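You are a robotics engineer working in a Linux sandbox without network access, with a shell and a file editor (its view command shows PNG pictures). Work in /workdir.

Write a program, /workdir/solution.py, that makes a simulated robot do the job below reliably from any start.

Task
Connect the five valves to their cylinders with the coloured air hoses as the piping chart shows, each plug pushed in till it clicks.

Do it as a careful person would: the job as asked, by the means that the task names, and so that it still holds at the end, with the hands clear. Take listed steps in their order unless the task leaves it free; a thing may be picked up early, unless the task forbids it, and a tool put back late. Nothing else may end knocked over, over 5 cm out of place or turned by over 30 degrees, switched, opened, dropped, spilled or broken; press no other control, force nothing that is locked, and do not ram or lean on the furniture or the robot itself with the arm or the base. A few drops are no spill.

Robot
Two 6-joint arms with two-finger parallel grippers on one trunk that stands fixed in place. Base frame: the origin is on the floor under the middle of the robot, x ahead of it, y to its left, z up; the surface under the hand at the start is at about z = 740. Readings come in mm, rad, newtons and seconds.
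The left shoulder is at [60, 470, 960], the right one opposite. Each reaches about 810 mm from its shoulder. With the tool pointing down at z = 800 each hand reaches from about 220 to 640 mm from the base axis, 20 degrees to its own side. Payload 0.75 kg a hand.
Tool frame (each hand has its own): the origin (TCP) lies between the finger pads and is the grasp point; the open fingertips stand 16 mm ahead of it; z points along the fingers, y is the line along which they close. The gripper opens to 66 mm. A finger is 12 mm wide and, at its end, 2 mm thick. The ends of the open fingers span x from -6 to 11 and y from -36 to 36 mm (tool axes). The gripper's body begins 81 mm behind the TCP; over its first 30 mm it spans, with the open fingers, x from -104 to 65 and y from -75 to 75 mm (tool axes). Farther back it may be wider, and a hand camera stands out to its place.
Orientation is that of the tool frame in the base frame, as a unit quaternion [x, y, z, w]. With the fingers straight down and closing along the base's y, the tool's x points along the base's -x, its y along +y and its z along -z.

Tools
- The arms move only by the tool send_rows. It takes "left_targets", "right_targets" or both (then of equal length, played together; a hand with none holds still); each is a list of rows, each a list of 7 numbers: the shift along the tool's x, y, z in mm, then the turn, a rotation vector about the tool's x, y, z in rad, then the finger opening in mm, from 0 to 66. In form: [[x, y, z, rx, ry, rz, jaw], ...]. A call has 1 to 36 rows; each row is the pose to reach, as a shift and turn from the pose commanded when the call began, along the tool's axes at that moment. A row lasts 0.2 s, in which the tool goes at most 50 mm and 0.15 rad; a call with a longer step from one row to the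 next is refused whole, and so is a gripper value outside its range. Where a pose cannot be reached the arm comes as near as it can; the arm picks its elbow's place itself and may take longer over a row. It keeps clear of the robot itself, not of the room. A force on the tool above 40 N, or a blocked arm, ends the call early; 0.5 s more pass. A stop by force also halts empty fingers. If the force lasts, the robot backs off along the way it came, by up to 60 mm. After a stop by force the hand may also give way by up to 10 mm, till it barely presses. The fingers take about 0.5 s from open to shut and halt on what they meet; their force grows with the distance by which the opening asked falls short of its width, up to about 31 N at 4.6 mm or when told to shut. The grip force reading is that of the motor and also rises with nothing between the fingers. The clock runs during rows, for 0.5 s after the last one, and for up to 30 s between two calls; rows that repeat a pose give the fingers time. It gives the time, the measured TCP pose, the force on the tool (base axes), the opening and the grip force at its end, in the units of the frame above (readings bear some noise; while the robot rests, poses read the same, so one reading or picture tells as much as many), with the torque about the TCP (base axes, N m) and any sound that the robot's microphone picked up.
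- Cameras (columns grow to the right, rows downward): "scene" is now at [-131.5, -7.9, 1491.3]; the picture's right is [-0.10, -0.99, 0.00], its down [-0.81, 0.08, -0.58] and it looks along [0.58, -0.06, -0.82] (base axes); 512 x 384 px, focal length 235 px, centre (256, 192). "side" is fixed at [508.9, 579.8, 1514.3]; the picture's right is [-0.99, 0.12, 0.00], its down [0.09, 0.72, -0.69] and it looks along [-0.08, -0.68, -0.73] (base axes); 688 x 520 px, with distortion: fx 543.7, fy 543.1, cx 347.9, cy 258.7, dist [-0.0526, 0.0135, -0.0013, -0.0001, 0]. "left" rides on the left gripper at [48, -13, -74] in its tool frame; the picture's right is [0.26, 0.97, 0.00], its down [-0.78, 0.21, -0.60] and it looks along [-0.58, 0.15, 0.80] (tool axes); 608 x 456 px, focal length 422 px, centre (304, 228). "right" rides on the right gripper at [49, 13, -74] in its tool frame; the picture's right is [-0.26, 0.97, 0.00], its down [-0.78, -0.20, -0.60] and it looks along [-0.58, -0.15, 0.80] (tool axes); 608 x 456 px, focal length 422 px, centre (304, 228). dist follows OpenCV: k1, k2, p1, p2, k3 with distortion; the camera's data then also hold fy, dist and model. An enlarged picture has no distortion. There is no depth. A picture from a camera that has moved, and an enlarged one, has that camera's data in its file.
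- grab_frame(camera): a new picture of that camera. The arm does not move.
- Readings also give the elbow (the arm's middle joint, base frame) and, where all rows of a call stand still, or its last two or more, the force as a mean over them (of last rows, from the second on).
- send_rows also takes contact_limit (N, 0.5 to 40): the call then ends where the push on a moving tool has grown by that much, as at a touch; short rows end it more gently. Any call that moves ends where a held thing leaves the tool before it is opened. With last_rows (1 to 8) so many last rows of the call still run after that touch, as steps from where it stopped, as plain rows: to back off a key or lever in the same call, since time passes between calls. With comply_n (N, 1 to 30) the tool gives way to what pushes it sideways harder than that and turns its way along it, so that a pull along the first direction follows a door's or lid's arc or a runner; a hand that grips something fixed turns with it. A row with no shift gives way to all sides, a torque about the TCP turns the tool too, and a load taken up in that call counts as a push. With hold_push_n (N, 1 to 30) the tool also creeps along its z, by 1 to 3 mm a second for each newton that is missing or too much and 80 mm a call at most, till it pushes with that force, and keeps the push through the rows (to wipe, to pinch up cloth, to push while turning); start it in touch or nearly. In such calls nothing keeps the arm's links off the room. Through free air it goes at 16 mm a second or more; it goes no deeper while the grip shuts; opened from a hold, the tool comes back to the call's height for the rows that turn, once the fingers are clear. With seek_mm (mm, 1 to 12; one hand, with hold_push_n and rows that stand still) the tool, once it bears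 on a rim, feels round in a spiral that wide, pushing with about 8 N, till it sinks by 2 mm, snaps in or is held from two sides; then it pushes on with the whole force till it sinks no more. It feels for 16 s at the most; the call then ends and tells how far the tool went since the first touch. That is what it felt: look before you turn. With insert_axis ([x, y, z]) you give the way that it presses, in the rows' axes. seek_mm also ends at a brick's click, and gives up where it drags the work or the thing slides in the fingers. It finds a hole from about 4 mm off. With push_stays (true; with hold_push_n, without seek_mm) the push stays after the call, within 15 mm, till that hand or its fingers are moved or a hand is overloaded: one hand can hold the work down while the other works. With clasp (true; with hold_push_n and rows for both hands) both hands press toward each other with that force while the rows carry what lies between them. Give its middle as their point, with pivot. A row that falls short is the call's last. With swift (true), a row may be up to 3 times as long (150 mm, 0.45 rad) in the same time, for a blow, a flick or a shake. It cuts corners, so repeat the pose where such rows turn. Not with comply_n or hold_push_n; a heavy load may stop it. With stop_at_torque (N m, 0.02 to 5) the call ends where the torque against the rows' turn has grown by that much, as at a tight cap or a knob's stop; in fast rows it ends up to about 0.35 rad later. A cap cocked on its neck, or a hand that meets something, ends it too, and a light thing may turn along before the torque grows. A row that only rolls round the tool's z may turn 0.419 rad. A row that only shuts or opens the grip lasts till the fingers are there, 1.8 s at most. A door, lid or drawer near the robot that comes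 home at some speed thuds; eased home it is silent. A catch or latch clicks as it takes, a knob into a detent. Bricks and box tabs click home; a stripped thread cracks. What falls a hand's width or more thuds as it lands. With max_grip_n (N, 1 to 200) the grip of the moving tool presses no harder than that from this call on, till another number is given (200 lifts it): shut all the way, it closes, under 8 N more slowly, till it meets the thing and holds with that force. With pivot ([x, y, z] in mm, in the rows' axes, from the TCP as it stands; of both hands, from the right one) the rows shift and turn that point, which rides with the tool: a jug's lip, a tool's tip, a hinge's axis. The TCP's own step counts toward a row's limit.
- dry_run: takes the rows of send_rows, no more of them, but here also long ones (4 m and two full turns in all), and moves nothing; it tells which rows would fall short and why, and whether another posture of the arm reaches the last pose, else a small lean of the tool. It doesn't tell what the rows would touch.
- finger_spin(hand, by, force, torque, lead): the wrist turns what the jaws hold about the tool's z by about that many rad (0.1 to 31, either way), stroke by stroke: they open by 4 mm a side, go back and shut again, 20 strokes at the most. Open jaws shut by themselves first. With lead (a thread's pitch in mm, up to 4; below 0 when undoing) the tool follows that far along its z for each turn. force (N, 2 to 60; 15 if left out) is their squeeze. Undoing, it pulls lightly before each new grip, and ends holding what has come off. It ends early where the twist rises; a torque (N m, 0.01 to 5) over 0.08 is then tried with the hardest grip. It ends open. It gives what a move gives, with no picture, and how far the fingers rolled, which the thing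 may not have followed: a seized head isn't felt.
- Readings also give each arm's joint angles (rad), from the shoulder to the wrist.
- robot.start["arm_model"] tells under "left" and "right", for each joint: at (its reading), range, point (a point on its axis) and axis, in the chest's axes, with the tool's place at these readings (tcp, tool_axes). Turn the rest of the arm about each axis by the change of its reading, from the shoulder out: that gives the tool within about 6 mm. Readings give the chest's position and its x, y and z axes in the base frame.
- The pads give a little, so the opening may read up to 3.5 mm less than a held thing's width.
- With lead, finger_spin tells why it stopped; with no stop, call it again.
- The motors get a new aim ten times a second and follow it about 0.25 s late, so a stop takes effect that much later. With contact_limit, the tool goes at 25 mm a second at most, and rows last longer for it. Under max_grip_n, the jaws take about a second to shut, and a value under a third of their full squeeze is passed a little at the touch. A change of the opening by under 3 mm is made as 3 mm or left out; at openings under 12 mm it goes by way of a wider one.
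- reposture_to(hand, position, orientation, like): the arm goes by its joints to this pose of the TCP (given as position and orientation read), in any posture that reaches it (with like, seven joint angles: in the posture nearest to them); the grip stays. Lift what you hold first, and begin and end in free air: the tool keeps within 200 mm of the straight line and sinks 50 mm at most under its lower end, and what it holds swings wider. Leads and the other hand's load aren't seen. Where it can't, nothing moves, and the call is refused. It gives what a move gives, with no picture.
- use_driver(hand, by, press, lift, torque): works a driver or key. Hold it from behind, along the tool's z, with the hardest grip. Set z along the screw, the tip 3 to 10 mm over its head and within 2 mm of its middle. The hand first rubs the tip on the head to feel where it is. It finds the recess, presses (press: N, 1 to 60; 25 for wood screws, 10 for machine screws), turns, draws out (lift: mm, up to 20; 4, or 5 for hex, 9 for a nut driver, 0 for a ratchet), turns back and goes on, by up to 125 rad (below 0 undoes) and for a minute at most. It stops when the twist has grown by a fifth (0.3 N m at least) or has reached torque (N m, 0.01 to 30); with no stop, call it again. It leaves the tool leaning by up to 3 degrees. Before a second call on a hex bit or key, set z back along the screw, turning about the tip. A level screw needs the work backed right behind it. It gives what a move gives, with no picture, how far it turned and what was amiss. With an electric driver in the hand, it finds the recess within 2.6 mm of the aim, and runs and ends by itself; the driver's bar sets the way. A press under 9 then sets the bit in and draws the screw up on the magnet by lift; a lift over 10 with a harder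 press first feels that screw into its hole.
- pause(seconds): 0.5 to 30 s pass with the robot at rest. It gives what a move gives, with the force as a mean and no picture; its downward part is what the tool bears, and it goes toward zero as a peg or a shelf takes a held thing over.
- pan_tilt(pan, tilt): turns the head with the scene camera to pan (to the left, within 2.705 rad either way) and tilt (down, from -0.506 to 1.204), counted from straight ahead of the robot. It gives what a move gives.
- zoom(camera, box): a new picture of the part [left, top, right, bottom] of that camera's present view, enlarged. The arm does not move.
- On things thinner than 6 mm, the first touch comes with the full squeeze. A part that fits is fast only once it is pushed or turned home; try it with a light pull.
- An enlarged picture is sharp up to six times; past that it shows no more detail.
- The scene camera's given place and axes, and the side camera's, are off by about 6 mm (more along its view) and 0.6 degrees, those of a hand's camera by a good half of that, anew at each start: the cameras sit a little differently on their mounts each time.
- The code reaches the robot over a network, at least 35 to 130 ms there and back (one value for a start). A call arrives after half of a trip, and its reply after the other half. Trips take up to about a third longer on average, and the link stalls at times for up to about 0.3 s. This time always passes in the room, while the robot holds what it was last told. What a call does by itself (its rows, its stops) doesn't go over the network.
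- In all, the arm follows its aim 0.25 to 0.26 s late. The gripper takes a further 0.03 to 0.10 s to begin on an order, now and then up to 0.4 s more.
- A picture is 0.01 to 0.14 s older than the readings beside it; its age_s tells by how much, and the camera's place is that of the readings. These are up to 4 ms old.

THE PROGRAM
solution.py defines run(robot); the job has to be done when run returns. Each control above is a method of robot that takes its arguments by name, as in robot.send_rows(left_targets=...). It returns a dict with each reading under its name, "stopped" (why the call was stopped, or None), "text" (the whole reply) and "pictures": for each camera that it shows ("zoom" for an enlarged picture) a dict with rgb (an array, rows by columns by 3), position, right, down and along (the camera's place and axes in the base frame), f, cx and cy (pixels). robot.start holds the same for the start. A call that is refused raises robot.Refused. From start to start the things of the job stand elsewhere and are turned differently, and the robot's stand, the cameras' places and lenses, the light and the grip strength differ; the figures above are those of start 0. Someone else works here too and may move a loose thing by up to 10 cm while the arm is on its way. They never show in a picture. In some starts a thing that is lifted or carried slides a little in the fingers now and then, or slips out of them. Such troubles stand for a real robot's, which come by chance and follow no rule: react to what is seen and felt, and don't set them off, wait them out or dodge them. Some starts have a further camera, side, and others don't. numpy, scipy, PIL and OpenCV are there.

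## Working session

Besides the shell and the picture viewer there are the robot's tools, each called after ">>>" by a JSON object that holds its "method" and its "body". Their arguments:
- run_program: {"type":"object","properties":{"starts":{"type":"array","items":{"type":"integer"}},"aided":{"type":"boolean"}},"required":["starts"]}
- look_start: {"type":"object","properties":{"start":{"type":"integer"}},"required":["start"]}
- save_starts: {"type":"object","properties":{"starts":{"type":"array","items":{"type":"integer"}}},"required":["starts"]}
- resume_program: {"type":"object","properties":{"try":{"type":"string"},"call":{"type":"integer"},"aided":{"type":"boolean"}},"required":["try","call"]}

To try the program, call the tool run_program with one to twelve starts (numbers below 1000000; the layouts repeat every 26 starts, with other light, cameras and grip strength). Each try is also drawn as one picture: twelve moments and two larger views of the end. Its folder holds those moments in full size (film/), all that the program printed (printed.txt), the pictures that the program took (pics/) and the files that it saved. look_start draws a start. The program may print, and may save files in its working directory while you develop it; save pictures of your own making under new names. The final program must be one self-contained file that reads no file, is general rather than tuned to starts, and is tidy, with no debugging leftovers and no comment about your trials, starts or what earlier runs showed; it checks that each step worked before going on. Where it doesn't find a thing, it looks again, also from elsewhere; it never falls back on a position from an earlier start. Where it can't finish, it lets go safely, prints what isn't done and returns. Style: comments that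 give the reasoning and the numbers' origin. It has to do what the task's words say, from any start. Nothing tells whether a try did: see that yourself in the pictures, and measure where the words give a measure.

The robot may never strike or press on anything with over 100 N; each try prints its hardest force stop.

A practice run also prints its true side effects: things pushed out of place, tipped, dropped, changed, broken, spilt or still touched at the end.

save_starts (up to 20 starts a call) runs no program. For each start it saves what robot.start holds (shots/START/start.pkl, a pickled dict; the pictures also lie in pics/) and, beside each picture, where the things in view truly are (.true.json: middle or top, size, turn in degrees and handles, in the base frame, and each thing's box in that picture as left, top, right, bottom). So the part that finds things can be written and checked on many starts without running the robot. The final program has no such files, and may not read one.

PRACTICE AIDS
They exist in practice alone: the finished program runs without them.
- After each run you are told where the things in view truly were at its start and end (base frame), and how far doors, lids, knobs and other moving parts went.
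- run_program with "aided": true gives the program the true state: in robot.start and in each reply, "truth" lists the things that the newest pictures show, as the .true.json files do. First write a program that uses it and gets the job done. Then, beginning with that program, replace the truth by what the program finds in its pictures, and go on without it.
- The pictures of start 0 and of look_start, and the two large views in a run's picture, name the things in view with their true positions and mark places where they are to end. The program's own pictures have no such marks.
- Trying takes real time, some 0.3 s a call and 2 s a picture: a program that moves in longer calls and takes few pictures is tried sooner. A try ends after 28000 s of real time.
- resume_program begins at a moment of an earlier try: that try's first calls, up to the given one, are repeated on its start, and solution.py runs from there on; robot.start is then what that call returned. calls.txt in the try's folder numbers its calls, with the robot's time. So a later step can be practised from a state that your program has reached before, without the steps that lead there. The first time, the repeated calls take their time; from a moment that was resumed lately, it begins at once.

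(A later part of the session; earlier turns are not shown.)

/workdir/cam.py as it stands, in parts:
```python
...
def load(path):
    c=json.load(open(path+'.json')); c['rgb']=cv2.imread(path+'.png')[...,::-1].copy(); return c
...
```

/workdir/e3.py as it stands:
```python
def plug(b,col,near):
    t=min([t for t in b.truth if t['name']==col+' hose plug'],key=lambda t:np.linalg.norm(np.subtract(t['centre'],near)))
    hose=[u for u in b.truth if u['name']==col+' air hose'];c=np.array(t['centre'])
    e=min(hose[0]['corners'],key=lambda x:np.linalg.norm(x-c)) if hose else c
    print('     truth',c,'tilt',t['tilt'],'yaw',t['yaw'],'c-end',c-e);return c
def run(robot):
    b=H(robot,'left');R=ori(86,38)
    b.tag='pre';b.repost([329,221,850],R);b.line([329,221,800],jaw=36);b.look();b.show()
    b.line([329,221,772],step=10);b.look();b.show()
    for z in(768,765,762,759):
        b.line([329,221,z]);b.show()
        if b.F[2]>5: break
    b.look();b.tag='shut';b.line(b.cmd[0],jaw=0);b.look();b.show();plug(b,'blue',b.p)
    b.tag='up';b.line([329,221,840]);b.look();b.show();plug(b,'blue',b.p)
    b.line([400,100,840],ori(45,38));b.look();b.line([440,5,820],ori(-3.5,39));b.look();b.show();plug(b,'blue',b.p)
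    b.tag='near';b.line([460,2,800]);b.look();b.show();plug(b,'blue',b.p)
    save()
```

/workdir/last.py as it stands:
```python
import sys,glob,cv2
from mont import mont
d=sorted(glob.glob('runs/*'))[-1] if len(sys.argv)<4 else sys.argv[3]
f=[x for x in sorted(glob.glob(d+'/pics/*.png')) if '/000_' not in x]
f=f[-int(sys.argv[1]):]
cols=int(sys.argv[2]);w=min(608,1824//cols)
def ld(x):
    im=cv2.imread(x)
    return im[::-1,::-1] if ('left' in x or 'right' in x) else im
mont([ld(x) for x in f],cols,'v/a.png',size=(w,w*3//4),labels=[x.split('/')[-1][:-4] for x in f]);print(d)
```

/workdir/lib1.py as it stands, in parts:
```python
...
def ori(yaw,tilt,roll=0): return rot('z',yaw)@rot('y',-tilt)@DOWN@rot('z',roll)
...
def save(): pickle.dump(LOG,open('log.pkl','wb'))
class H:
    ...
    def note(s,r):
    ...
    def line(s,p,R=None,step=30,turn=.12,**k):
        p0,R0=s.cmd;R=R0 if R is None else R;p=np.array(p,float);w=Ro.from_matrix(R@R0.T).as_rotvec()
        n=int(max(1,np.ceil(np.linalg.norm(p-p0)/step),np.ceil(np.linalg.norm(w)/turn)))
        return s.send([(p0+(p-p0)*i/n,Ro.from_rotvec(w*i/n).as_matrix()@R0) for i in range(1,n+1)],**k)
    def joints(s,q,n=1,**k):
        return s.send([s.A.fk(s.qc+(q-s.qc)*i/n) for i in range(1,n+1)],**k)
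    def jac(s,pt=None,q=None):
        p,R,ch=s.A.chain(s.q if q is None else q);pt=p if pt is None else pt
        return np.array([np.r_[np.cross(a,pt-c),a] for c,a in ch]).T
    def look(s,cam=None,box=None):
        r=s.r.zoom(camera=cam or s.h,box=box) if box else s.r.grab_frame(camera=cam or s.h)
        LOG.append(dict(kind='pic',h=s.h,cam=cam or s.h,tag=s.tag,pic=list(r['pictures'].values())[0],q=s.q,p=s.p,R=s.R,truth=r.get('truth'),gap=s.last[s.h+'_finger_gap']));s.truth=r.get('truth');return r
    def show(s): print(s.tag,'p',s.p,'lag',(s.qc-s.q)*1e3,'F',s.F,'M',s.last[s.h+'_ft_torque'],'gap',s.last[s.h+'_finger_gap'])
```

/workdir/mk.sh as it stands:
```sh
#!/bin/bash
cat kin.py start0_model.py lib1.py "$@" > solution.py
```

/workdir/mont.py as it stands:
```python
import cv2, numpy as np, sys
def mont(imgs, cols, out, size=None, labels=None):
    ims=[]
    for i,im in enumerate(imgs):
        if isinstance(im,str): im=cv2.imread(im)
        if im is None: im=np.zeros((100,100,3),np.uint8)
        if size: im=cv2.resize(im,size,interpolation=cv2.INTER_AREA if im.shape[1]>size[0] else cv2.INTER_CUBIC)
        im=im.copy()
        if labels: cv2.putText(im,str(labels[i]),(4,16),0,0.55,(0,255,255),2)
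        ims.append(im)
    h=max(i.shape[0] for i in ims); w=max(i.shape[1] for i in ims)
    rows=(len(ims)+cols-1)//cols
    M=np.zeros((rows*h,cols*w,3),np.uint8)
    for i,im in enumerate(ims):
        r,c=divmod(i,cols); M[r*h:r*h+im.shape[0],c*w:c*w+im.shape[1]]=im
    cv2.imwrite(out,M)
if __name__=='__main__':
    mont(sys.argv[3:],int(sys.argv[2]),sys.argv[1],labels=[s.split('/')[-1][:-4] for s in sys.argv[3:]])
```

>>> {"method": "resume_program", "body": {"try": "011_start0", "call": 19, "aided": true}}

```text
start 0: the program ran to its end; ended at 100 s after 86 calls; force stops 0; side effects: blue hose a is still touched; picture: runs/013_start0/film.png
truly, at the start (base frame, mm): red air hose middle [429.0, -146.0, 745.0]; red hose plug middle [398.0, 78.0, 748.0], turned -173.0 degrees; red hose plug middle [460.0, -370.0, 748.0], turned -173.0 degrees; blue air hose middle [310.0, 13.0, 745.0]; blue hose plug middle [325.0, 239.0, 748.0], turned -5.0 degrees; blue hose plug middle [298.0, -213.0, 748.0], turned 176.0 degrees; yellow air hose middle [503.0, -91.0, 745.0]; yellow hose plug middle [508.0, 136.0, 748.0], turned 179.0 degrees; yellow hose plug middle [498.0, -317.0, 748.0], turned 178.0 degrees; black air hose middle [366.0, -151.0, 745.0]; black hose plug middle [327.0, 72.0, 748.0], turned -173.0 degrees; black hose plug middle [408.0, -373.0, 748.0], turned -171.0 degrees; green air hose middle [472.0, -29.0, 745.0]; green hose plug middle [460.0, 197.0, 748.0], turned -178.0 degrees; green hose plug middle [482.0, -255.0, 748.0], turned -178.0 degrees
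truly, at the end (base frame, mm): red air hose middle [429.0, -146.0, 745.0]; red hose plug middle [398.0, 78.0, 748.0], turned -173.0 degrees; red hose plug middle [460.0, -370.0, 748.0], turned -173.0 degrees; blue air hose middle [350.0, -98.0, 754.0]; blue hose plug middle [517.0, 17.0, 782.0], turned -81.0 degrees; blue hose plug middle [256.0, -296.0, 747.0], turned 168.0 degrees; yellow air hose middle [503.0, -91.0, 745.0]; yellow hose plug middle [508.0, 136.0, 748.0], turned 178.0 degrees; yellow hose plug middle [498.0, -317.0, 748.0], turned 178.0 degrees; black air hose middle [366.0, -151.0, 745.0]; black hose plug middle [327.0, 72.0, 748.0], turned -174.0 degrees; black hose plug middle [408.0, -373.0, 748.0], turned -172.0 degrees; green air hose middle [472.0, -29.0, 745.0]; green hose plug middle [460.0, 197.0, 748.0], turned -178.0 degrees; green hose plug middle [482.0, -255.0, 748.0], turned -178.0 degrees; piping chart middle [801.0, -96.0, 940.0], turned -104.0 degrees
9   2.3]
     truth [515.  16. 781.] tilt 91 yaw -86.0 c-end [23.  0.  0.]
a3 p [503.1   3.5 797. ] lag [ -2.9  -1.8 -24.8   0.9   2.6  -6.4] F [-7.1 10.5  3.2] M [0.1, -0.04, 0.06] gap 13.8
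     truth [517.  16. 781.] tilt 91 yaw -85.0 c-end [22.  0.  0.]
a3 p [503.7   1.3 796.1] lag [ -6.6  -2.6 -23.3  -1.4   2.9  -4.5] F [-7.9 10.7  2.7] M [0.0, -0.09, -0.08] gap 13.8
     truth [518.  13. 780.] tilt 91 yaw -86.0 c-end [22.  0.  0.]
-1.5 1.5 before [499.7  -1.2   2.9]
     truth [514.  13. 781.] tilt 91 yaw -86.0 c-end [22.  0.  0.]
a4 p [502.7   1.1 797.6] lag [ -3.1  -3.5 -25.8   1.8   2.3  -8.6] F [-7.3 10.4  2.8] M [0.14, -0.02, 0.1] gap 13.8
     truth [517.  13. 782.] tilt 91 yaw -85.0 c-end [22.  0.  1.]
a4 p [504.1  -0.7 796.1] lag [ -4.7  -6.2 -20.5  -1.6   4.7  -5.7] F [-8.6 11.6  2.1] M [-0.13, -0.08, -0.12] gap 13.8
     truth [519.  11. 780.] tilt 91 yaw -86.0 c-end [23.  0.  0.]
a4 p [504.4  -0.8 796. ] lag [ -8.4  -2.8 -26.5  -3.9   0.2 -11.9] F [-11.2  14.3   3.2] M [-0.09, -0.11, -0.07] gap 13.8
     truth [519.  11. 780.] tilt 91 yaw -87.0 c-end [23.  0.  0.]
0 -1.5 before [500.8  -1.1   5.2]
     truth [515.  13. 784.] tilt 93 yaw -82.0 c-end [22. -1.  1.]
a5 p [503.    0.1 801.9] lag [ -4.8  -0.2 -28.4   0.2   3.8  -9.4] F [-7.6 10.9  2.7] M [-0.03, -0.06, -0.05] gap 13.5
     truth [517.  12. 786.] tilt 93 yaw -82.0 c-end [22.  0.  1.]
a5 p [503.   -1.8 800.6] lag [ -8.4  -0.8 -29.3  -2.2   6.2  -7.5] F [-9.8 12.3  2.9] M [-0.08, -0.08, -0.09] gap 13.5
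     truth [517.  10. 785.] tilt 93 yaw -82.0 c-end [22.  0.  1.]
1.5 3 before [502.4   0.4   9.1]
     truth [517.  15. 788.] tilt 94 yaw -81.0 c-end [22.  0.  1.]
a6 p [502.9   3.7 801.6] lag [ -4.1   0.7 -26.2   1.6   4.7  -7.1] F [-6.3  7.2  2.6] M [0.12, -0.06, 0.08] gap 13.5
     truth [517.  16. 786.] tilt 94 yaw -81.0 c-end [22.  0.  2.]
a6 p [503.    2.6 799.9] lag [ -7.8  -0.1 -29.6  -0.8   6.9  -9.1] F [-9.3 11.   3.1] M [0.03, -0.09, -0.03] gap 13.5
     truth [517.  14. 784.] tilt 93 yaw -82.0 c-end [22. -1.  1.]
3 1.5 before [500.3   3.    4.5]
     truth [515.  17. 783.] tilt 94 yaw -81.0 c-end [23. -1.  1.]
a7 p [501.9   6.5 797.9] lag [ -2.    2.2 -35.2   2.7   3.1 -13.1] F [-6.9  9.6  2.8] M [0.13, -0.03, 0.13] gap 13.5
     truth [516.  19. 782.] tilt 93 yaw -81.0 c-end [22.  0.  1.]
a7 p [503.    4.6 797.5] lag [ -5.7   1.3 -33.6   2.2   5.3 -14.1] F [-8.6 10.7  3.2] M [-0.02, -0.04, -0.05] gap 13.5
     truth [517.  17. 782.] tilt 93 yaw -81.0 c-end [22.  0.  1.]
```

```bash
cd /workdir && cat runs/013_start0/printed.txt | cut -c1-170
```

```text
0 1.5 before [501.   -1.7   1.1]
     truth [515.  13. 780.] tilt 90 yaw -91.0 c-end [22.  0.  0.]
a0 p [503.8   1.  795.6] lag [ -1.3  -6.7 -17.9   0.5   5.9  -3.8] F [-7.9 11.1  2.4] M [-0.16, -0.1, -0.17] gap 13.8
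     truth [518.  13. 780.] tilt 90 yaw -91.0 c-end [22.  0.  0.]
a0 p [504.8   0.1 796.1] lag [ -4.9  -5.5 -18.5   0.1   5.2  -5.9] F [-7.8 11.6  3. ] M [-0.15, -0.11, -0.15] gap 13.8
     truth [519.  12. 780.] tilt 90 yaw -91.0 c-end [22.  0.  0.]
a0 p [505.2  -0.2 796.1] lag [ -8.6  -5.2 -20.4  -2.2  -1.3 -10.1] F [-10.6  13.7   4. ] M [-0.09, -0.16, -0.08] gap 13.8
     truth [520.  12. 780.] tilt 90 yaw -91.0 c-end [23.  0.  0.]
0 3 before [501.9  -0.7   8. ]
     truth [516.  14. 787.] tilt 91 yaw -87.0 c-end [22.  0.  1.]
a1 p [503.2  -0.1 805.2] lag [ -3.7  -6.6 -21.6  -2.7   4.1  -5.2] F [-9.1 11.9  1.9] M [-0.1, -0.09, -0.15] gap 13.8
     truth [517.  12. 789.] tilt 91 yaw -87.0 c-end [22.  0.  0.]
a1 p [503.1  -1.6 804.5] lag [ -9.3  -5.2 -24.4  -3.2   4.5  -8.2] F [-10.6  12.6   2.6] M [-0.13, -0.09, -0.13] gap 13.8
     truth [518.  10. 789.] tilt 91 yaw -87.0 c-end [23.  0.  0.]
1.5 1.5 before [502.    1.3   4.9]
     truth [516.  16. 784.] tilt 91 yaw -86.0 c-end [22.  0.  0.]
a2 p [503.1   2.6 798.8] lag [ -3.8  -2.3 -25.7  -0.3   4.5  -8.1] F [-7.2  9.6  2.8] M [0.05, -0.03, 0.02] gap 13.8
     truth [517.  15. 783.] tilt 91 yaw -86.0 c-end [22.  0.  0.]
a2 p [503.3   0.3 798.5] lag [ -9.5  -3.1 -22.3  -5.7   2.8  -5.2] F [-10.   12.1   2.6] M [-0.13, -0.08, -0.12] gap 13.8
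     truth [518.  12. 783.] tilt 91 yaw -87.0 c-end [23.  0.  1.]
1.5 0 before [500.4   1.9   2.3]
     truth [515.  16. 781.] tilt 91 yaw -86.0 c-end [23.  0.  0.]
a3 p [503.1   3.5 797. ] lag [ -2.9  -1.8 -24.8   0.9   2.6  -6.4] F [-7.1 10.5  3.2] M [0.1, -0.04, 0.06] gap 13.8
     truth [517.  16. 781.] tilt 91 yaw -85.0 c-end [22.  0.  0.]
a3 p [503.7   1.3 796.1] lag [ -6.6  -2.6 -23.3  -1.4   2.9  -4.5] F [-7.9 10.7  2.7] M [0.0, -0.09, -0.08] gap 13.8
     truth [518.  13. 780.] tilt 91 yaw -86.0 c-end [22.  0.  0.]
-1.5 1.5 before [499.7  -1.2   2.9]
     truth [514.  13. 781.] tilt 91 yaw -86.0 c-end [22.  0.  0.]
a4 p [502.7   1.1 797.6] lag [ -3.1  -3.5 -25.8   1.8   2.3  -8.6] F [-7.3 10.4  2.8] M [0.14, -0.02, 0.1] gap 13.8
     truth [517.  13. 782.] tilt 91 yaw -85.0 c-end [22.  0.  1.]
a4 p [504.1  -0.7 796.1] lag [ -4.7  -6.2 -20.5  -1.6   4.7  -5.7] F [-8.6 11.6  2.1] M [-0.13, -0.08, -0.12] gap 13.8
     truth [519.  11. 780.] tilt 91 yaw -86.0 c-end [23.  0.  0.]
a4 p [504.4  -0.8 796. ] lag [ -8.4  -2.8 -26.5  -3.9   0.2 -11.9] F [-11.2  14.3   3.2] M [-0.09, -0.11, -0.07] gap 13.8
     truth [519.  11. 780.] tilt 91 yaw -87.0 c-end [23.  0.  0.]
0 -1.5 before [500.8  -1.1   5.2]
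     truth [515.  13. 784.] tilt 93 yaw -82.0 c-end [22. -1.  1.]
a5 p [503.    0.1 801.9] lag [ -4.8  -0.2 -28.4   0.2   3.8  -9.4] F [-7.6 10.9  2.7] M [-0.03, -0.06, -0.05] gap 13.5
     truth [517.  12. 786.] tilt 93 yaw -82.0 c-end [22.  0.  1.]
a5 p [503.   -1.8 800.6] lag [ -8.4  -0.8 -29.3  -2.2   6.2  -7.5] F [-9.8 12.3  2.9] M [-0.08, -0.08, -0.09] gap 13.5
     truth [517.  10. 785.] tilt 93 yaw -82.0 c-end [22.  0.  1.]
1.5 3 before [502.4   0.4   9.1]
     truth [517.  15. 788.] tilt 94 yaw -81.0 c-end [22.  0.  1.]
a6 p [502.9   3.7 801.6] lag [ -4.1   0.7 -26.2   1.6   4.7  -7.1] F [-6.3  7.2  2.6] M [0.12, -0.06, 0.08] gap 13.5
     truth [517.  16. 786.] tilt 94 yaw -81.0 c-end [22.  0.  2.]
a6 p [503.    2.6 799.9] lag [ -7.8  -0.1 -29.6  -0.8   6.9  -9.1] F [-9.3 11.   3.1] M [0.03, -0.09, -0.03] gap 13.5
     truth [517.  14. 784.] tilt 93 yaw -82.0 c-end [22. -1.  1.]
3 1.5 before [500.3   3.    4.5]
     truth [515.  17. 783.] tilt 94 yaw -81.0 c-end [23. -1.  1.]
a7 p [501.9   6.5 797.9] lag [ -2.    2.2 -35.2   2.7   3.1 -13.1] F [-6.9  9.6  2.8] M [0.13, -0.03, 0.13] gap 13.5
     truth [516.  19. 782.] tilt 93 yaw -81.0 c-end [22.  0.  1.]
a7 p [503.    4.6 797.5] lag [ -5.7   1.3 -33.6   2.2   5.3 -14.1] F [-8.6 10.7  3.2] M [-0.02, -0.04, -0.05] gap 13.5
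     truth [517.  17. 782.] tilt 93 yaw -81.0 c-end [22.  0.  1.]
```

```bash
cd /workdir && python3 - <<'E'
import cv2,glob
from mont import mont
f=sorted(glob.glob('runs/012_start0/pics/*zoom.png'));print(f)
ims=[cv2.imread(x) for x in f];print(ims[0].shape)
h,w=ims[0].shape[:2]
mont([i[int(h*.6):int(h*.95),int(w*.25):int(w*.7)] for i in ims],2,'v/a.png',size=(900,525))
f=sorted(glob.glob('runs/013_start0/pics/*left.png'));print(len(f),f[:6])
g=sorted(glob.glob('runs/012_start0/pics/*left.png'))
def ld(x): return (255*(cv2.imread(x)[::-1,::-1][150:380,200:430]/255.)**.7).astype('uint8')
mont([ld(x) for x in (g[-9],g[-7],g[-6],f[1],f[3],f[4])],3,'v/b.png',size=(600,600),labels=[x[-12:] for x in (g[-9],g[-7],g[-6],f[1],f[3],f[4])])
E
```

```text
['runs/012_start0/pics/046_zoom.png', 'runs/012_start0/pics/058_zoom.png']
(516, 688, 3)
27 ['runs/013_start0/pics/024_left.png', 'runs/013_start0/pics/033_left.png', 'runs/013_start0/pics/036_left.png', 'runs/013_start0/pics/038_left.png', 'runs/013_start0/pics/040_left.png', 'runs/013_start0/pics/047_left.png']
```

View /workdir/v/a.png

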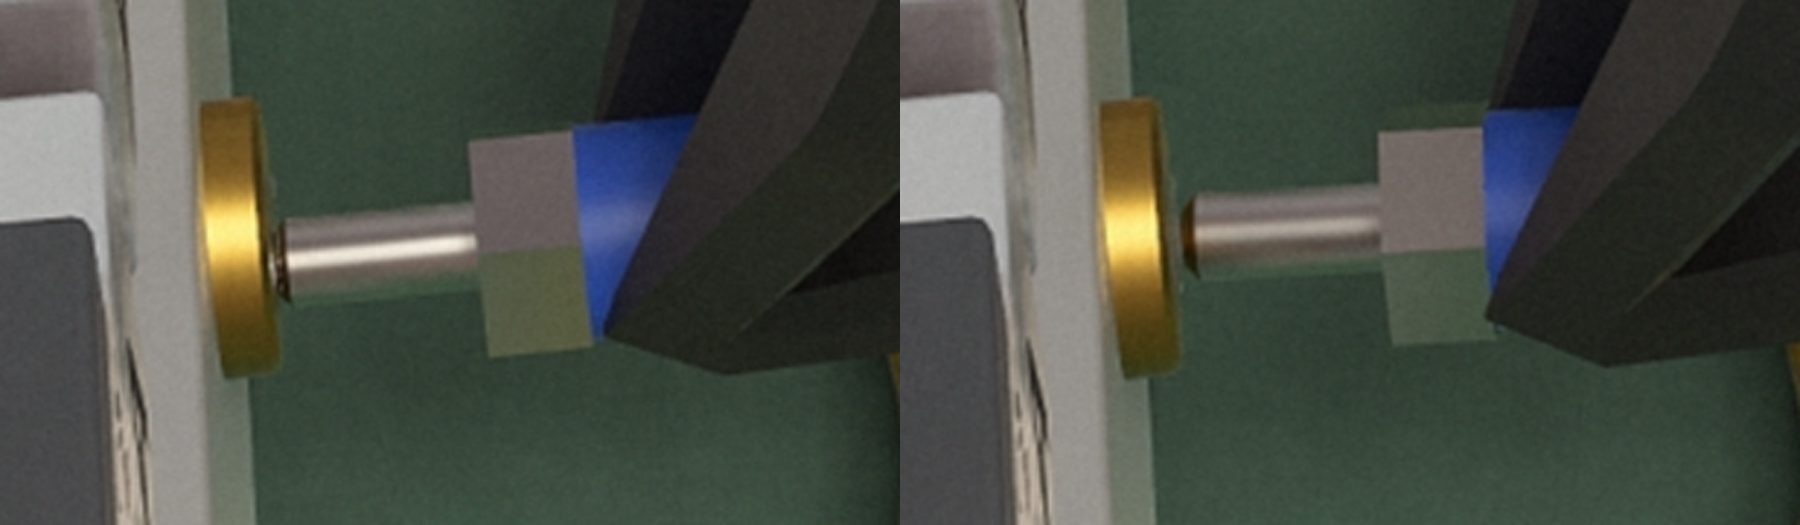

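View /workdir/v/b.png

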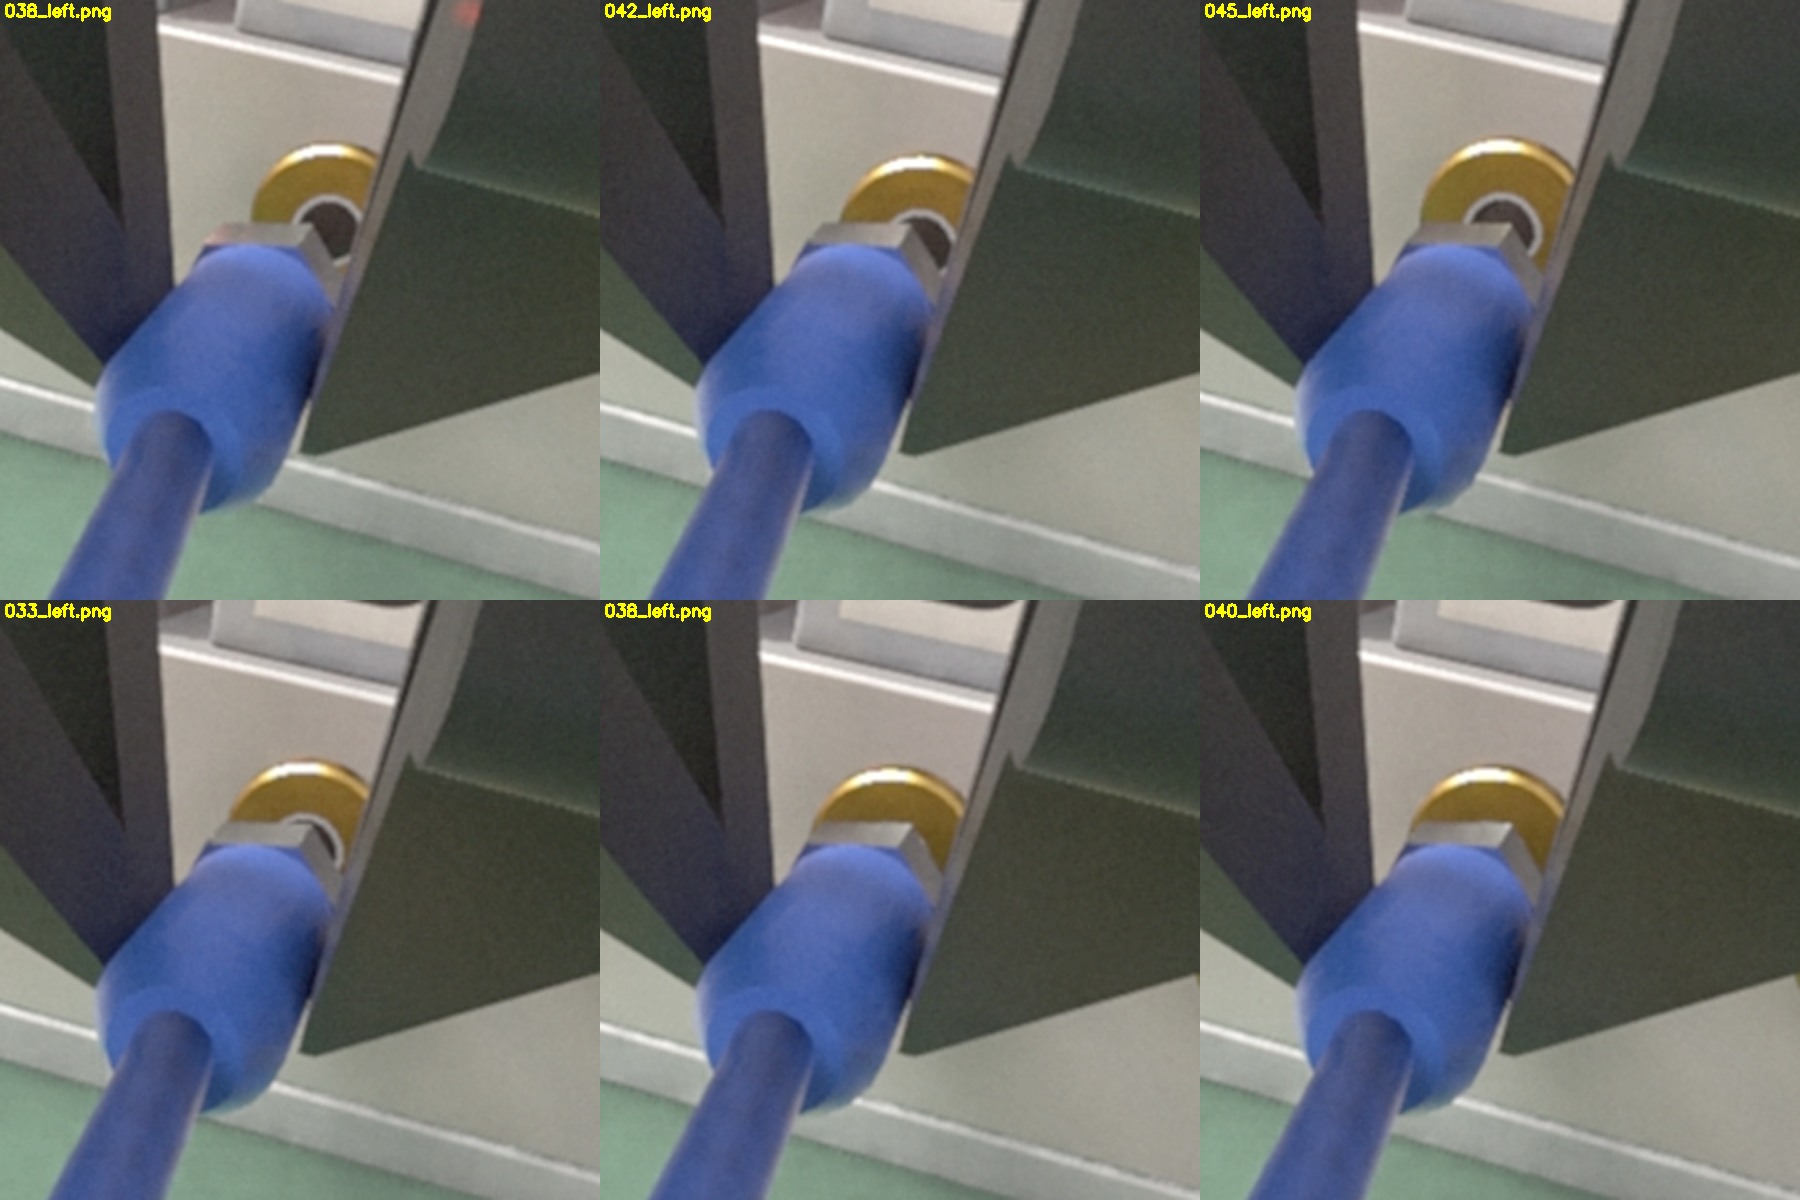

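```bash
cd /workdir && sed -n '1,5p' e3.py > e6.py && cat >> e6.py <<'E'
K=np.array([69,240,240,23,100,9.])
def run(robot):
    b=H(robot,'left');b.jaw=0;b.cmd=(np.array([460,2,800.]),ori(-3.5,39));b.note(robot.pause(seconds=.5))
    b.tag='app';b.line([475,-4,804],ori(-3.5,41))
    goal=np.array([0,1.2,795.8])
    for x in(484,490,495,499,502):
        goal[0]=x;d=goal-b.p;d[1:]*=.7;d[0]=max(d[0],2)
        b.line(b.cmd[0]+d,step=3)
    b.look();b.show();plug(b,'blue',b.p)
    F=0
    for i in range(14):
        x0=b.p[0]
        dF=2 if i==0 else 0 if adv>1 else 3
        F+=dF;b.tag=f'F{F}'
        J=b.jac(b.p+[14,12,-15]);step=2 if i==0 or adv>1 else adv
        dq=J[:3].T@[dF/1000,0,0]/K+np.linalg.solve(J,[step,0,0,0,0,0])
        r=b.joints(b.qc+dq,2);b.look();b.show();plug(b,'blue',b.p);adv=b.p[0]-x0
        if r['stopped'] or 'click' in r['text']: print(r['text']);break
    b.look('side',[260,270,340,330])
    save()
E
./mk.sh e6.py
```

```text
(no output)
```

>>> {"method": "resume_program", "body": {"try": "011_start0", "call": 19, "aided": true}}

```text
start 0: the program ran to its end; ended at 48 s after 37 calls; force stops 0; side effects: blue hose a is still touched; picture: runs/014_start0/film.png
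truly, at the start (base frame, mm): red air hose middle [429.0, -146.0, 745.0]; red hose plug middle [398.0, 78.0, 748.0], turned -173.0 degrees; red hose plug middle [460.0, -370.0, 748.0], turned -173.0 degrees; blue air hose middle [310.0, 13.0, 745.0]; blue hose plug middle [325.0, 239.0, 748.0], turned -5.0 degrees; blue hose plug middle [298.0, -213.0, 748.0], turned 176.0 degrees; yellow air hose middle [503.0, -91.0, 745.0]; yellow hose plug middle [508.0, 136.0, 748.0], turned 179.0 degrees; yellow hose plug middle [498.0, -317.0, 748.0], turned 178.0 degrees; black air hose middle [366.0, -151.0, 745.0]; black hose plug middle [327.0, 72.0, 748.0], turned -173.0 degrees; black hose plug middle [408.0, -373.0, 748.0], turned -171.0 degrees; green air hose middle [472.0, -29.0, 745.0]; green hose plug middle [460.0, 197.0, 748.0], turned -178.0 degrees; green hose plug middle [482.0, -255.0, 748.0], turned -178.0 degrees
truly, at the end (base frame, mm): red air hose middle [429.0, -146.0, 745.0]; red hose plug middle [398.0, 78.0, 748.0], turned -173.0 degrees; red hose plug middle [460.0, -370.0, 748.0], turned -173.0 degrees; blue air hose middle [361.0, -100.0, 754.0]; blue hose plug middle [531.0, 12.0, 780.0], turned -84.0 degrees; blue hose plug middle [266.0, -297.0, 747.0], turned 167.0 degrees; yellow air hose middle [503.0, -91.0, 745.0]; yellow hose plug middle [508.0, 136.0, 748.0], turned 179.0 degrees; yellow hose plug middle [498.0, -317.0, 748.0], turned 178.0 degrees; black air hose middle [366.0, -151.0, 745.0]; black hose plug middle [327.0, 72.0, 748.0], turned -173.0 degrees; black hose plug middle [408.0, -373.0, 748.0], turned -171.0 degrees; green air hose middle [472.0, -29.0, 745.0]; green hose plug middle [460.0, 197.0, 748.0], turned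 -178.0 degrees; green hose plug middle [482.0, -255.0, 748.0], turned -178.0 degrees; piping chart middle [801.0, -96.0, 940.0], turned -104.0 degrees
 -23.4 -29.8  -3.2  -5.9] F [-17.8  12.    2.5] M [-0.09, 0.22, 0.07] gap 13.8
     truth [526.  12. 780.] tilt 90 yaw -89.0 c-end [23. -1.  0.]
F8 p [512.5   0.1 795.6] lag [-64.6  -9.9 -27.7 -26.1  -4.3 -10.3] F [-22.6  16.6   5.2] M [-0.06, 0.04, 0.06] gap 13.8
     truth [527.  12. 780.] tilt 90 yaw -88.0 c-end [23. -1.  0.]
F8 p [512.8  -0.1 795.5] lag [-67.6  -6.7 -34.1 -22.4  -4.4 -13.7] F [-23.1  15.7   4.9] M [-0.03, 0.06, 0.05] gap 13.8
     truth [527.  12. 780.] tilt 91 yaw -87.0 c-end [22.  0.  0.]
F11 p [516.3   0.3 795.4] lag [-85.1 -14.2 -32.6 -22.7   1.6  -8.9] F [-21.4  11.1   3.2] M [0.14, 0.38, 0.25] gap 13.8
     truth [531.  12. 779.] tilt 92 yaw -82.0 c-end [22. -1.  0.]
F11 p [516.6   0.1 795.3] lag [-88.1 -12.  -36.2 -22.9  -1.5 -15.5] F [-26.   15.6   3.9] M [-0.03, 0.1, 0.01] gap 13.8
     truth [531.  12. 779.] tilt 92 yaw -82.0 c-end [22. -1.  0.]
F14 p [516.7   0.1 795.3] lag [-108.5  -14.4  -34.8  -39.    -8.4  -17.7] F [-31.2  16.7   4.4] M [-0.04, 0.28, 0.12] gap 13.8
     truth [531.  12. 779.] tilt 92 yaw -82.0 c-end [22. -1.  0.]
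F17 p [517.1   0.  795.6] lag [-129.7  -15.4  -37.2  -49.5   -9.6  -19. ] F [-30.   11.1   3.4] M [-0.13, 0.57, 0.26] gap 13.8
     truth [531.  12. 780.] tilt 91 yaw -84.0 c-end [22. -1.  1.]
STOP stopped in row 3 (left hand): the arm was blocked; the commanded pose is now the measured one
F20 p [517.1  -0.3 795.7] lag [ 0.6  0.7 -1.8  1.1 -0.  -1.6] F [-1.1  1.4  0.7] M [-0.07, -0.09, -0.05] gap 13.8
     truth [531.  12. 780.] tilt 91 yaw -84.0 c-end [22. -1.  1.]
time_s: 48.0
left_position: [517.1, -0.3, 795.7]
left_orientation: [0.054, 0.933, 0.011, 0.356]
left_wrist_force: [-1.1, 1.4, 0.7]
left_ft_torque: [-0.07, -0.09, -0.05]
left_finger_gap: 13.8
left_gripper_force: 31.1
left_joint angles: [0.963, 1.052, 0.0, 0.902, -0.777, 0.871, 1.269]
left_elbow: [225.1, 231.8, 1056.8]
right_position: [303.8, -182.5, 1119.7]
right_orientation: [-0.001, 1.0, -0.005, -0.004]
right_wrist_force: [0.1, 0.5, 0.3]
right_ft_torque: [-0.07, -0.03, 0.01]
right_finger_gap: 66.0
right_gripper_force: 0.0
right_joint angles: [0.869, 0.093, 0.0, 1.257, -0.002, 1.806, 0.866]
right_elbow: [116.1, -404.0, 1253.2]
left joints allow a turn about the tool's z of: [4.189, -1.745]
chest position: [0.0, 0.1, 960.0]
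chest axes: [[1.0, 0.0, 0.0001], [0.0, 1.0, 0.0], [-0.0001, 0.0, 1.0]]
head pan, tilt: [-0.105, 0.953]
stops so far: 1
stopped in row 3 (left hand): the arm was blocked; the commanded pose is now the measured one
```

```bash
cd /workdir && head -32 runs/014_start0/printed.txt | cut -c1-170; cat runs/014_start0/calls.txt | tail -40; python3 last.py 6 3; python3 - <<'E'
import pickle
for l in pickle.load(open('/workdir/runs/014_start0/log.pkl','rb')):
    if l['kind']=='move': print([x for x in l['text'].split('\n') if not x.startswith(('left','right','chest','head','time'))])
E
```

```text
app p [502.3   1.1 796.2] lag [ -3.4  -6.9 -16.5   0.1   2.8  -4.1] F [-7.5 11.3  2.3] M [-0.15, -0.1, -0.17] gap 13.8
     truth [517.  13. 780.] tilt 90 yaw -91.0 c-end [23.  0.  0.]
F2 p [504.8   0.6 796.1] lag [-15.7 -10.  -13.4  -9.6   2.7   1.6] F [-7.3  6.5  2.5] M [0.08, 0.18, 0.19] gap 13.8
     truth [519.  12. 780.] tilt 90 yaw -90.0 c-end [22. -1.  0.]
F2 p [505.9   0.2 796. ] lag [-18.7 -10.1 -18.2  -6.    4.3  -3.6] F [-9.5 11.2  2.7] M [-0.17, 0.0, -0.07] gap 13.8
     truth [520.  12. 780.] tilt 90 yaw -90.0 c-end [22.  0.  0.]
F2 p [507.2  -0.2 795.8] lag [-19.7 -12.2 -12.1  -6.4  -3.   -6.9] F [-13.4  14.2   4.2] M [-0.09, -0.11, -0.02] gap 13.8
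     truth [522.  12. 780.] tilt 90 yaw -90.0 c-end [23.  0.  0.]
F2 p [507.3  -0.2 795.8] lag [-22.7  -7.2 -22.1  -3.8  -3.2 -11.2] F [-13.5  13.    4.8] M [0.0, -0.08, 0.01] gap 13.8
     truth [522.  12. 780.] tilt 90 yaw -90.0 c-end [23.  0.  0.]
F5 p [509.8   0.4 796.1] lag [-39.9 -11.2 -15.6 -19.5  -2.3  -0.5] F [-10.9   8.6   1.6] M [0.13, 0.22, 0.17] gap 13.8
     truth [525.  12. 780.] tilt 90 yaw -89.0 c-end [23. -1.  0.]
F5 p [510.3   0.3 796. ] lag [-42.9  -8.1 -24.8 -15.8  -0.5  -5.8] F [-13.7  11.    2.5] M [0.06, 0.07, 0.08] gap 13.8
     truth [525.  12. 780.] tilt 90 yaw -89.0 c-end [22. -1.  0.]
F8 p [511.4   0.4 795.9] lag [-61.6 -11.1 -23.4 -29.8  -3.2  -5.9] F [-17.8  12.    2.5] M [-0.09, 0.22, 0.07] gap 13.8
     truth [526.  12. 780.] tilt 90 yaw -89.0 c-end [23. -1.  0.]
F8 p [512.5   0.1 795.6] lag [-64.6  -9.9 -27.7 -26.1  -4.3 -10.3] F [-22.6  16.6   5.2] M [-0.06, 0.04, 0.06] gap 13.8
     truth [527.  12. 780.] tilt 90 yaw -88.0 c-end [23. -1.  0.]
F8 p [512.8  -0.1 795.5] lag [-67.6  -6.7 -34.1 -22.4  -4.4 -13.7] F [-23.1  15.7   4.9] M [-0.03, 0.06, 0.05] gap 13.8
     truth [527.  12. 780.] tilt 91 yaw -87.0 c-end [22.  0.  0.]
F11 p [516.3   0.3 795.4] lag [-85.1 -14.2 -32.6 -22.7   1.6  -8.9] F [-21.4  11.1   3.2] M [0.14, 0.38, 0.25] gap 13.8
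     truth [531.  12. 779.] tilt 92 yaw -82.0 c-end [22. -1.  0.]
F11 p [516.6   0.1 795.3] lag [-88.1 -12.  -36.2 -22.9  -1.5 -15.5] F [-26.   15.6   3.9] M [-0.03, 0.1, 0.01] gap 13.8
     truth [531.  12. 779.] tilt 92 yaw -82.0 c-end [22. -1.  0.]
F14 p [516.7   0.1 795.3] lag [-108.5  -14.4  -34.8  -39.    -8.4  -17.7] F [-31.2  16.7   4.4] M [-0.04, 0.28, 0.12] gap 13.8
     truth [531.  12. 779.] tilt 92 yaw -82.0 c-end [22. -1.  0.]
F17 p [517.1   0.  795.6] lag [-129.7  -15.4  -37.2  -49.5   -9.6  -19. ] F [-30.   11.1   3.4] M [-0.13, 0.57, 0.26] gap 13.8
     truth [531.  12. 780.] tilt 91 yaw -84.0 c-end [22. -1.  1.]
STOP stopped in row 3 (left hand): the arm was blocked; the commanded pose is now the measured one
F20 p [517.1  -0.3 795.7] lag [ 0.6  0.7 -1.8  1.1 -0.  -1.6] F [-1.1  1.4  0.7] M [-0.07, -0.09, -0.05] gap 13.8
     truth [531.  12. 780.] tilt 91 yaw -84.0 c-end [22. -1.  1.]
time_s: 48.0
17 16.7 s grab_frame
18 17.9 s send_rows
19 18.1 s grab_frame
20 19.1 s pause
21 20.3 s send_rows
22 22.1 s send_rows
23 23.6 s send_rows
24 25.0 s send_rows
25 26.4 s send_rows
26 28.0 s send_rows
27 28.1 s grab_frame
28 29.4 s send_rows
29 29.5 s grab_frame
30 30.9 s send_rows
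31 31.0 s grab_frame
32 32.4 s send_rows
33 32.4 s grab_frame
34 33.8 s send_rows
35 33.9 s grab_frame
36 35.3 s send_rows
37 35.3 s grab_frame
38 36.7 s send_rows
39 36.8 s grab_frame
40 38.2 s send_rows
41 38.3 s grab_frame
42 39.6 s send_rows
43 39.7 s grab_frame
44 41.1 s send_rows
45 41.2 s grab_frame
46 42.6 s send_rows
47 42.6 s grab_frame
48 44.0 s send_rows
49 44.1 s grab_frame
50 45.5 s send_rows
51 45.5 s grab_frame
52 46.9 s send_rows
53 47.0 s grab_frame
54 48.0 s send_rows
55 48.1 s grab_frame
56 48.2 s zoom
runs/014_start0
[]
[]
[]
[]
[]
[]
[]
[]
[]
[]
[]
[]
[]
[]
[]
[]
['heard: snap']
[]
[]
[]
['stops so far: 1', 'stopped in row 3 (left hand): the arm was blocked; the commanded pose is now the measured one']
```

View /workdir/v/a.png

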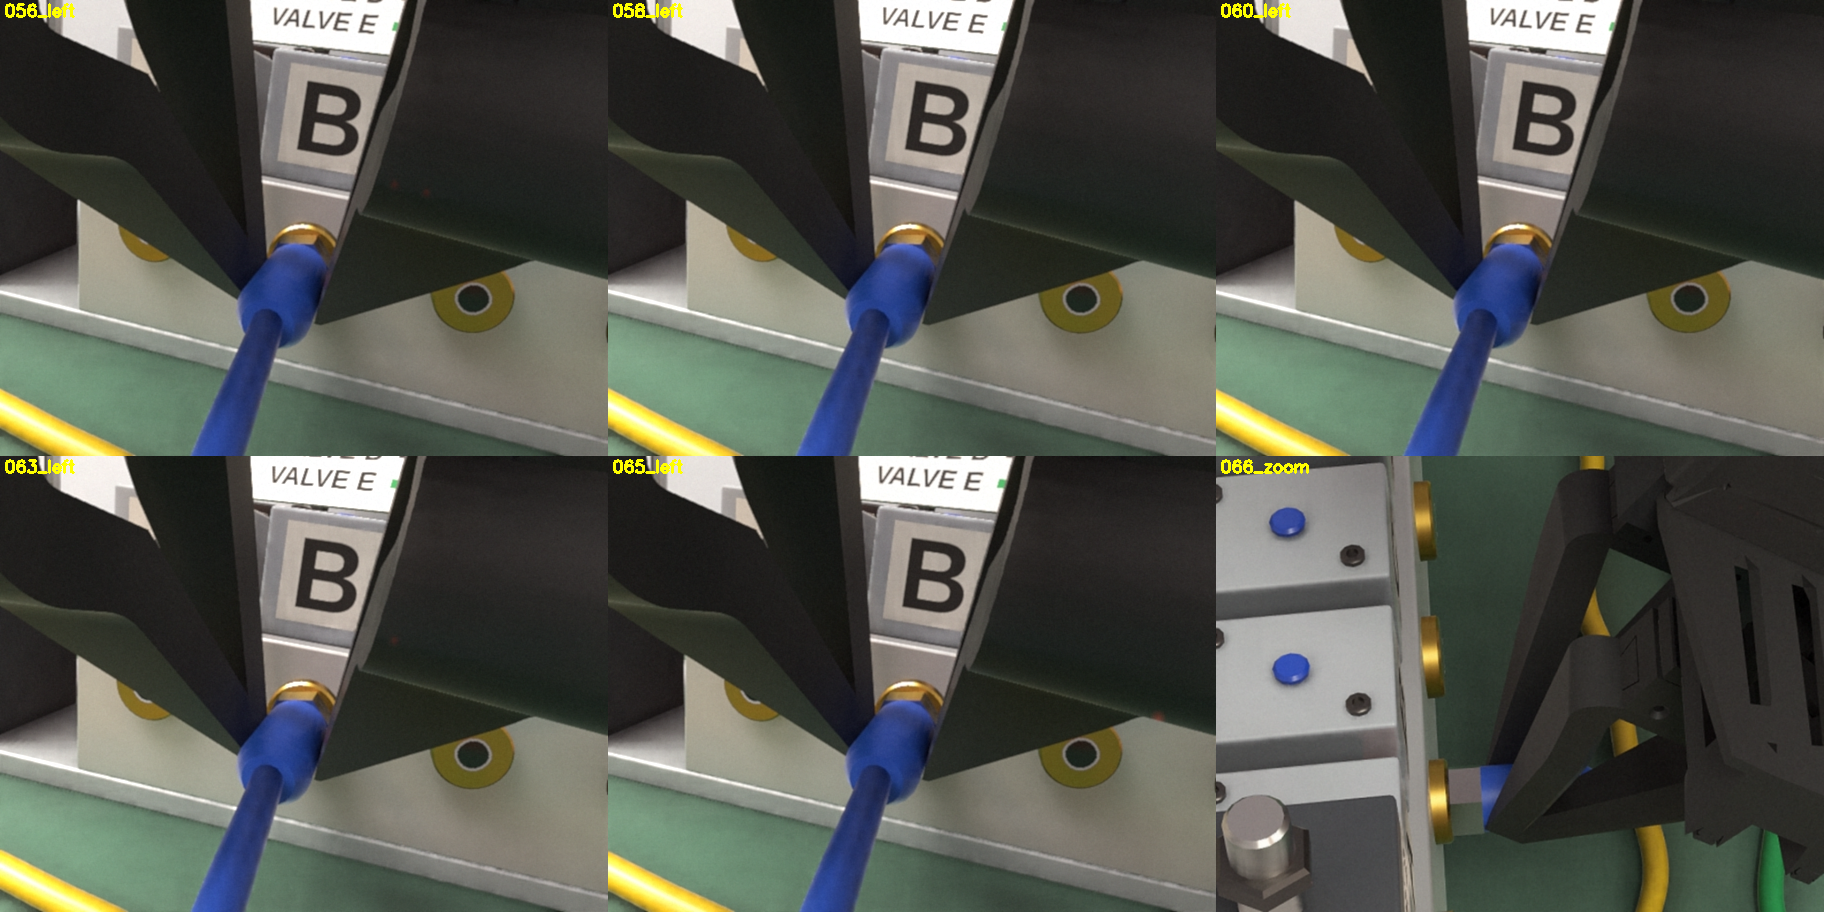

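```bash
cd /workdir
python3 - <<'E'
import cv2,glob,pickle,numpy as np
from mont import mont
L=[l for l in pickle.load(open('runs/011_start0/log.pkl','rb')) if l['kind']=='pic']
L2=[l for l in pickle.load(open('runs/010_start0/log.pkl','rb')) if l['kind']=='pic']
ims=[];lab=[]
for l in (L2[0],L[0],L[4],L[6]):
    im=l['pic']['rgb'][...,::-1];im=(255*(im/255.)**.45).astype('uint8');im=cv2.resize(im,None,fx=1.5,fy=1.5,interpolation=cv2.INTER_CUBIC)
    for x in range(0,608,50): cv2.line(im,(int(x*1.5),0),(int(x*1.5),8),(0,255,255));cv2.putText(im,str(x),(int(x*1.5),40),0,.4,(0,255,255))
    for y in range(0,456,50): cv2.line(im,(0,int(y*1.5)),(8,int(y*1.5)),(0,255,255));cv2.putText(im,str(y),(10,int(y*1.5)),0,.4,(0,255,255))
    ims.append(im);lab.append(l['gap'])
mont(ims,2,'v/a.png',labels=lab)
E
```

```text
(no output)
```

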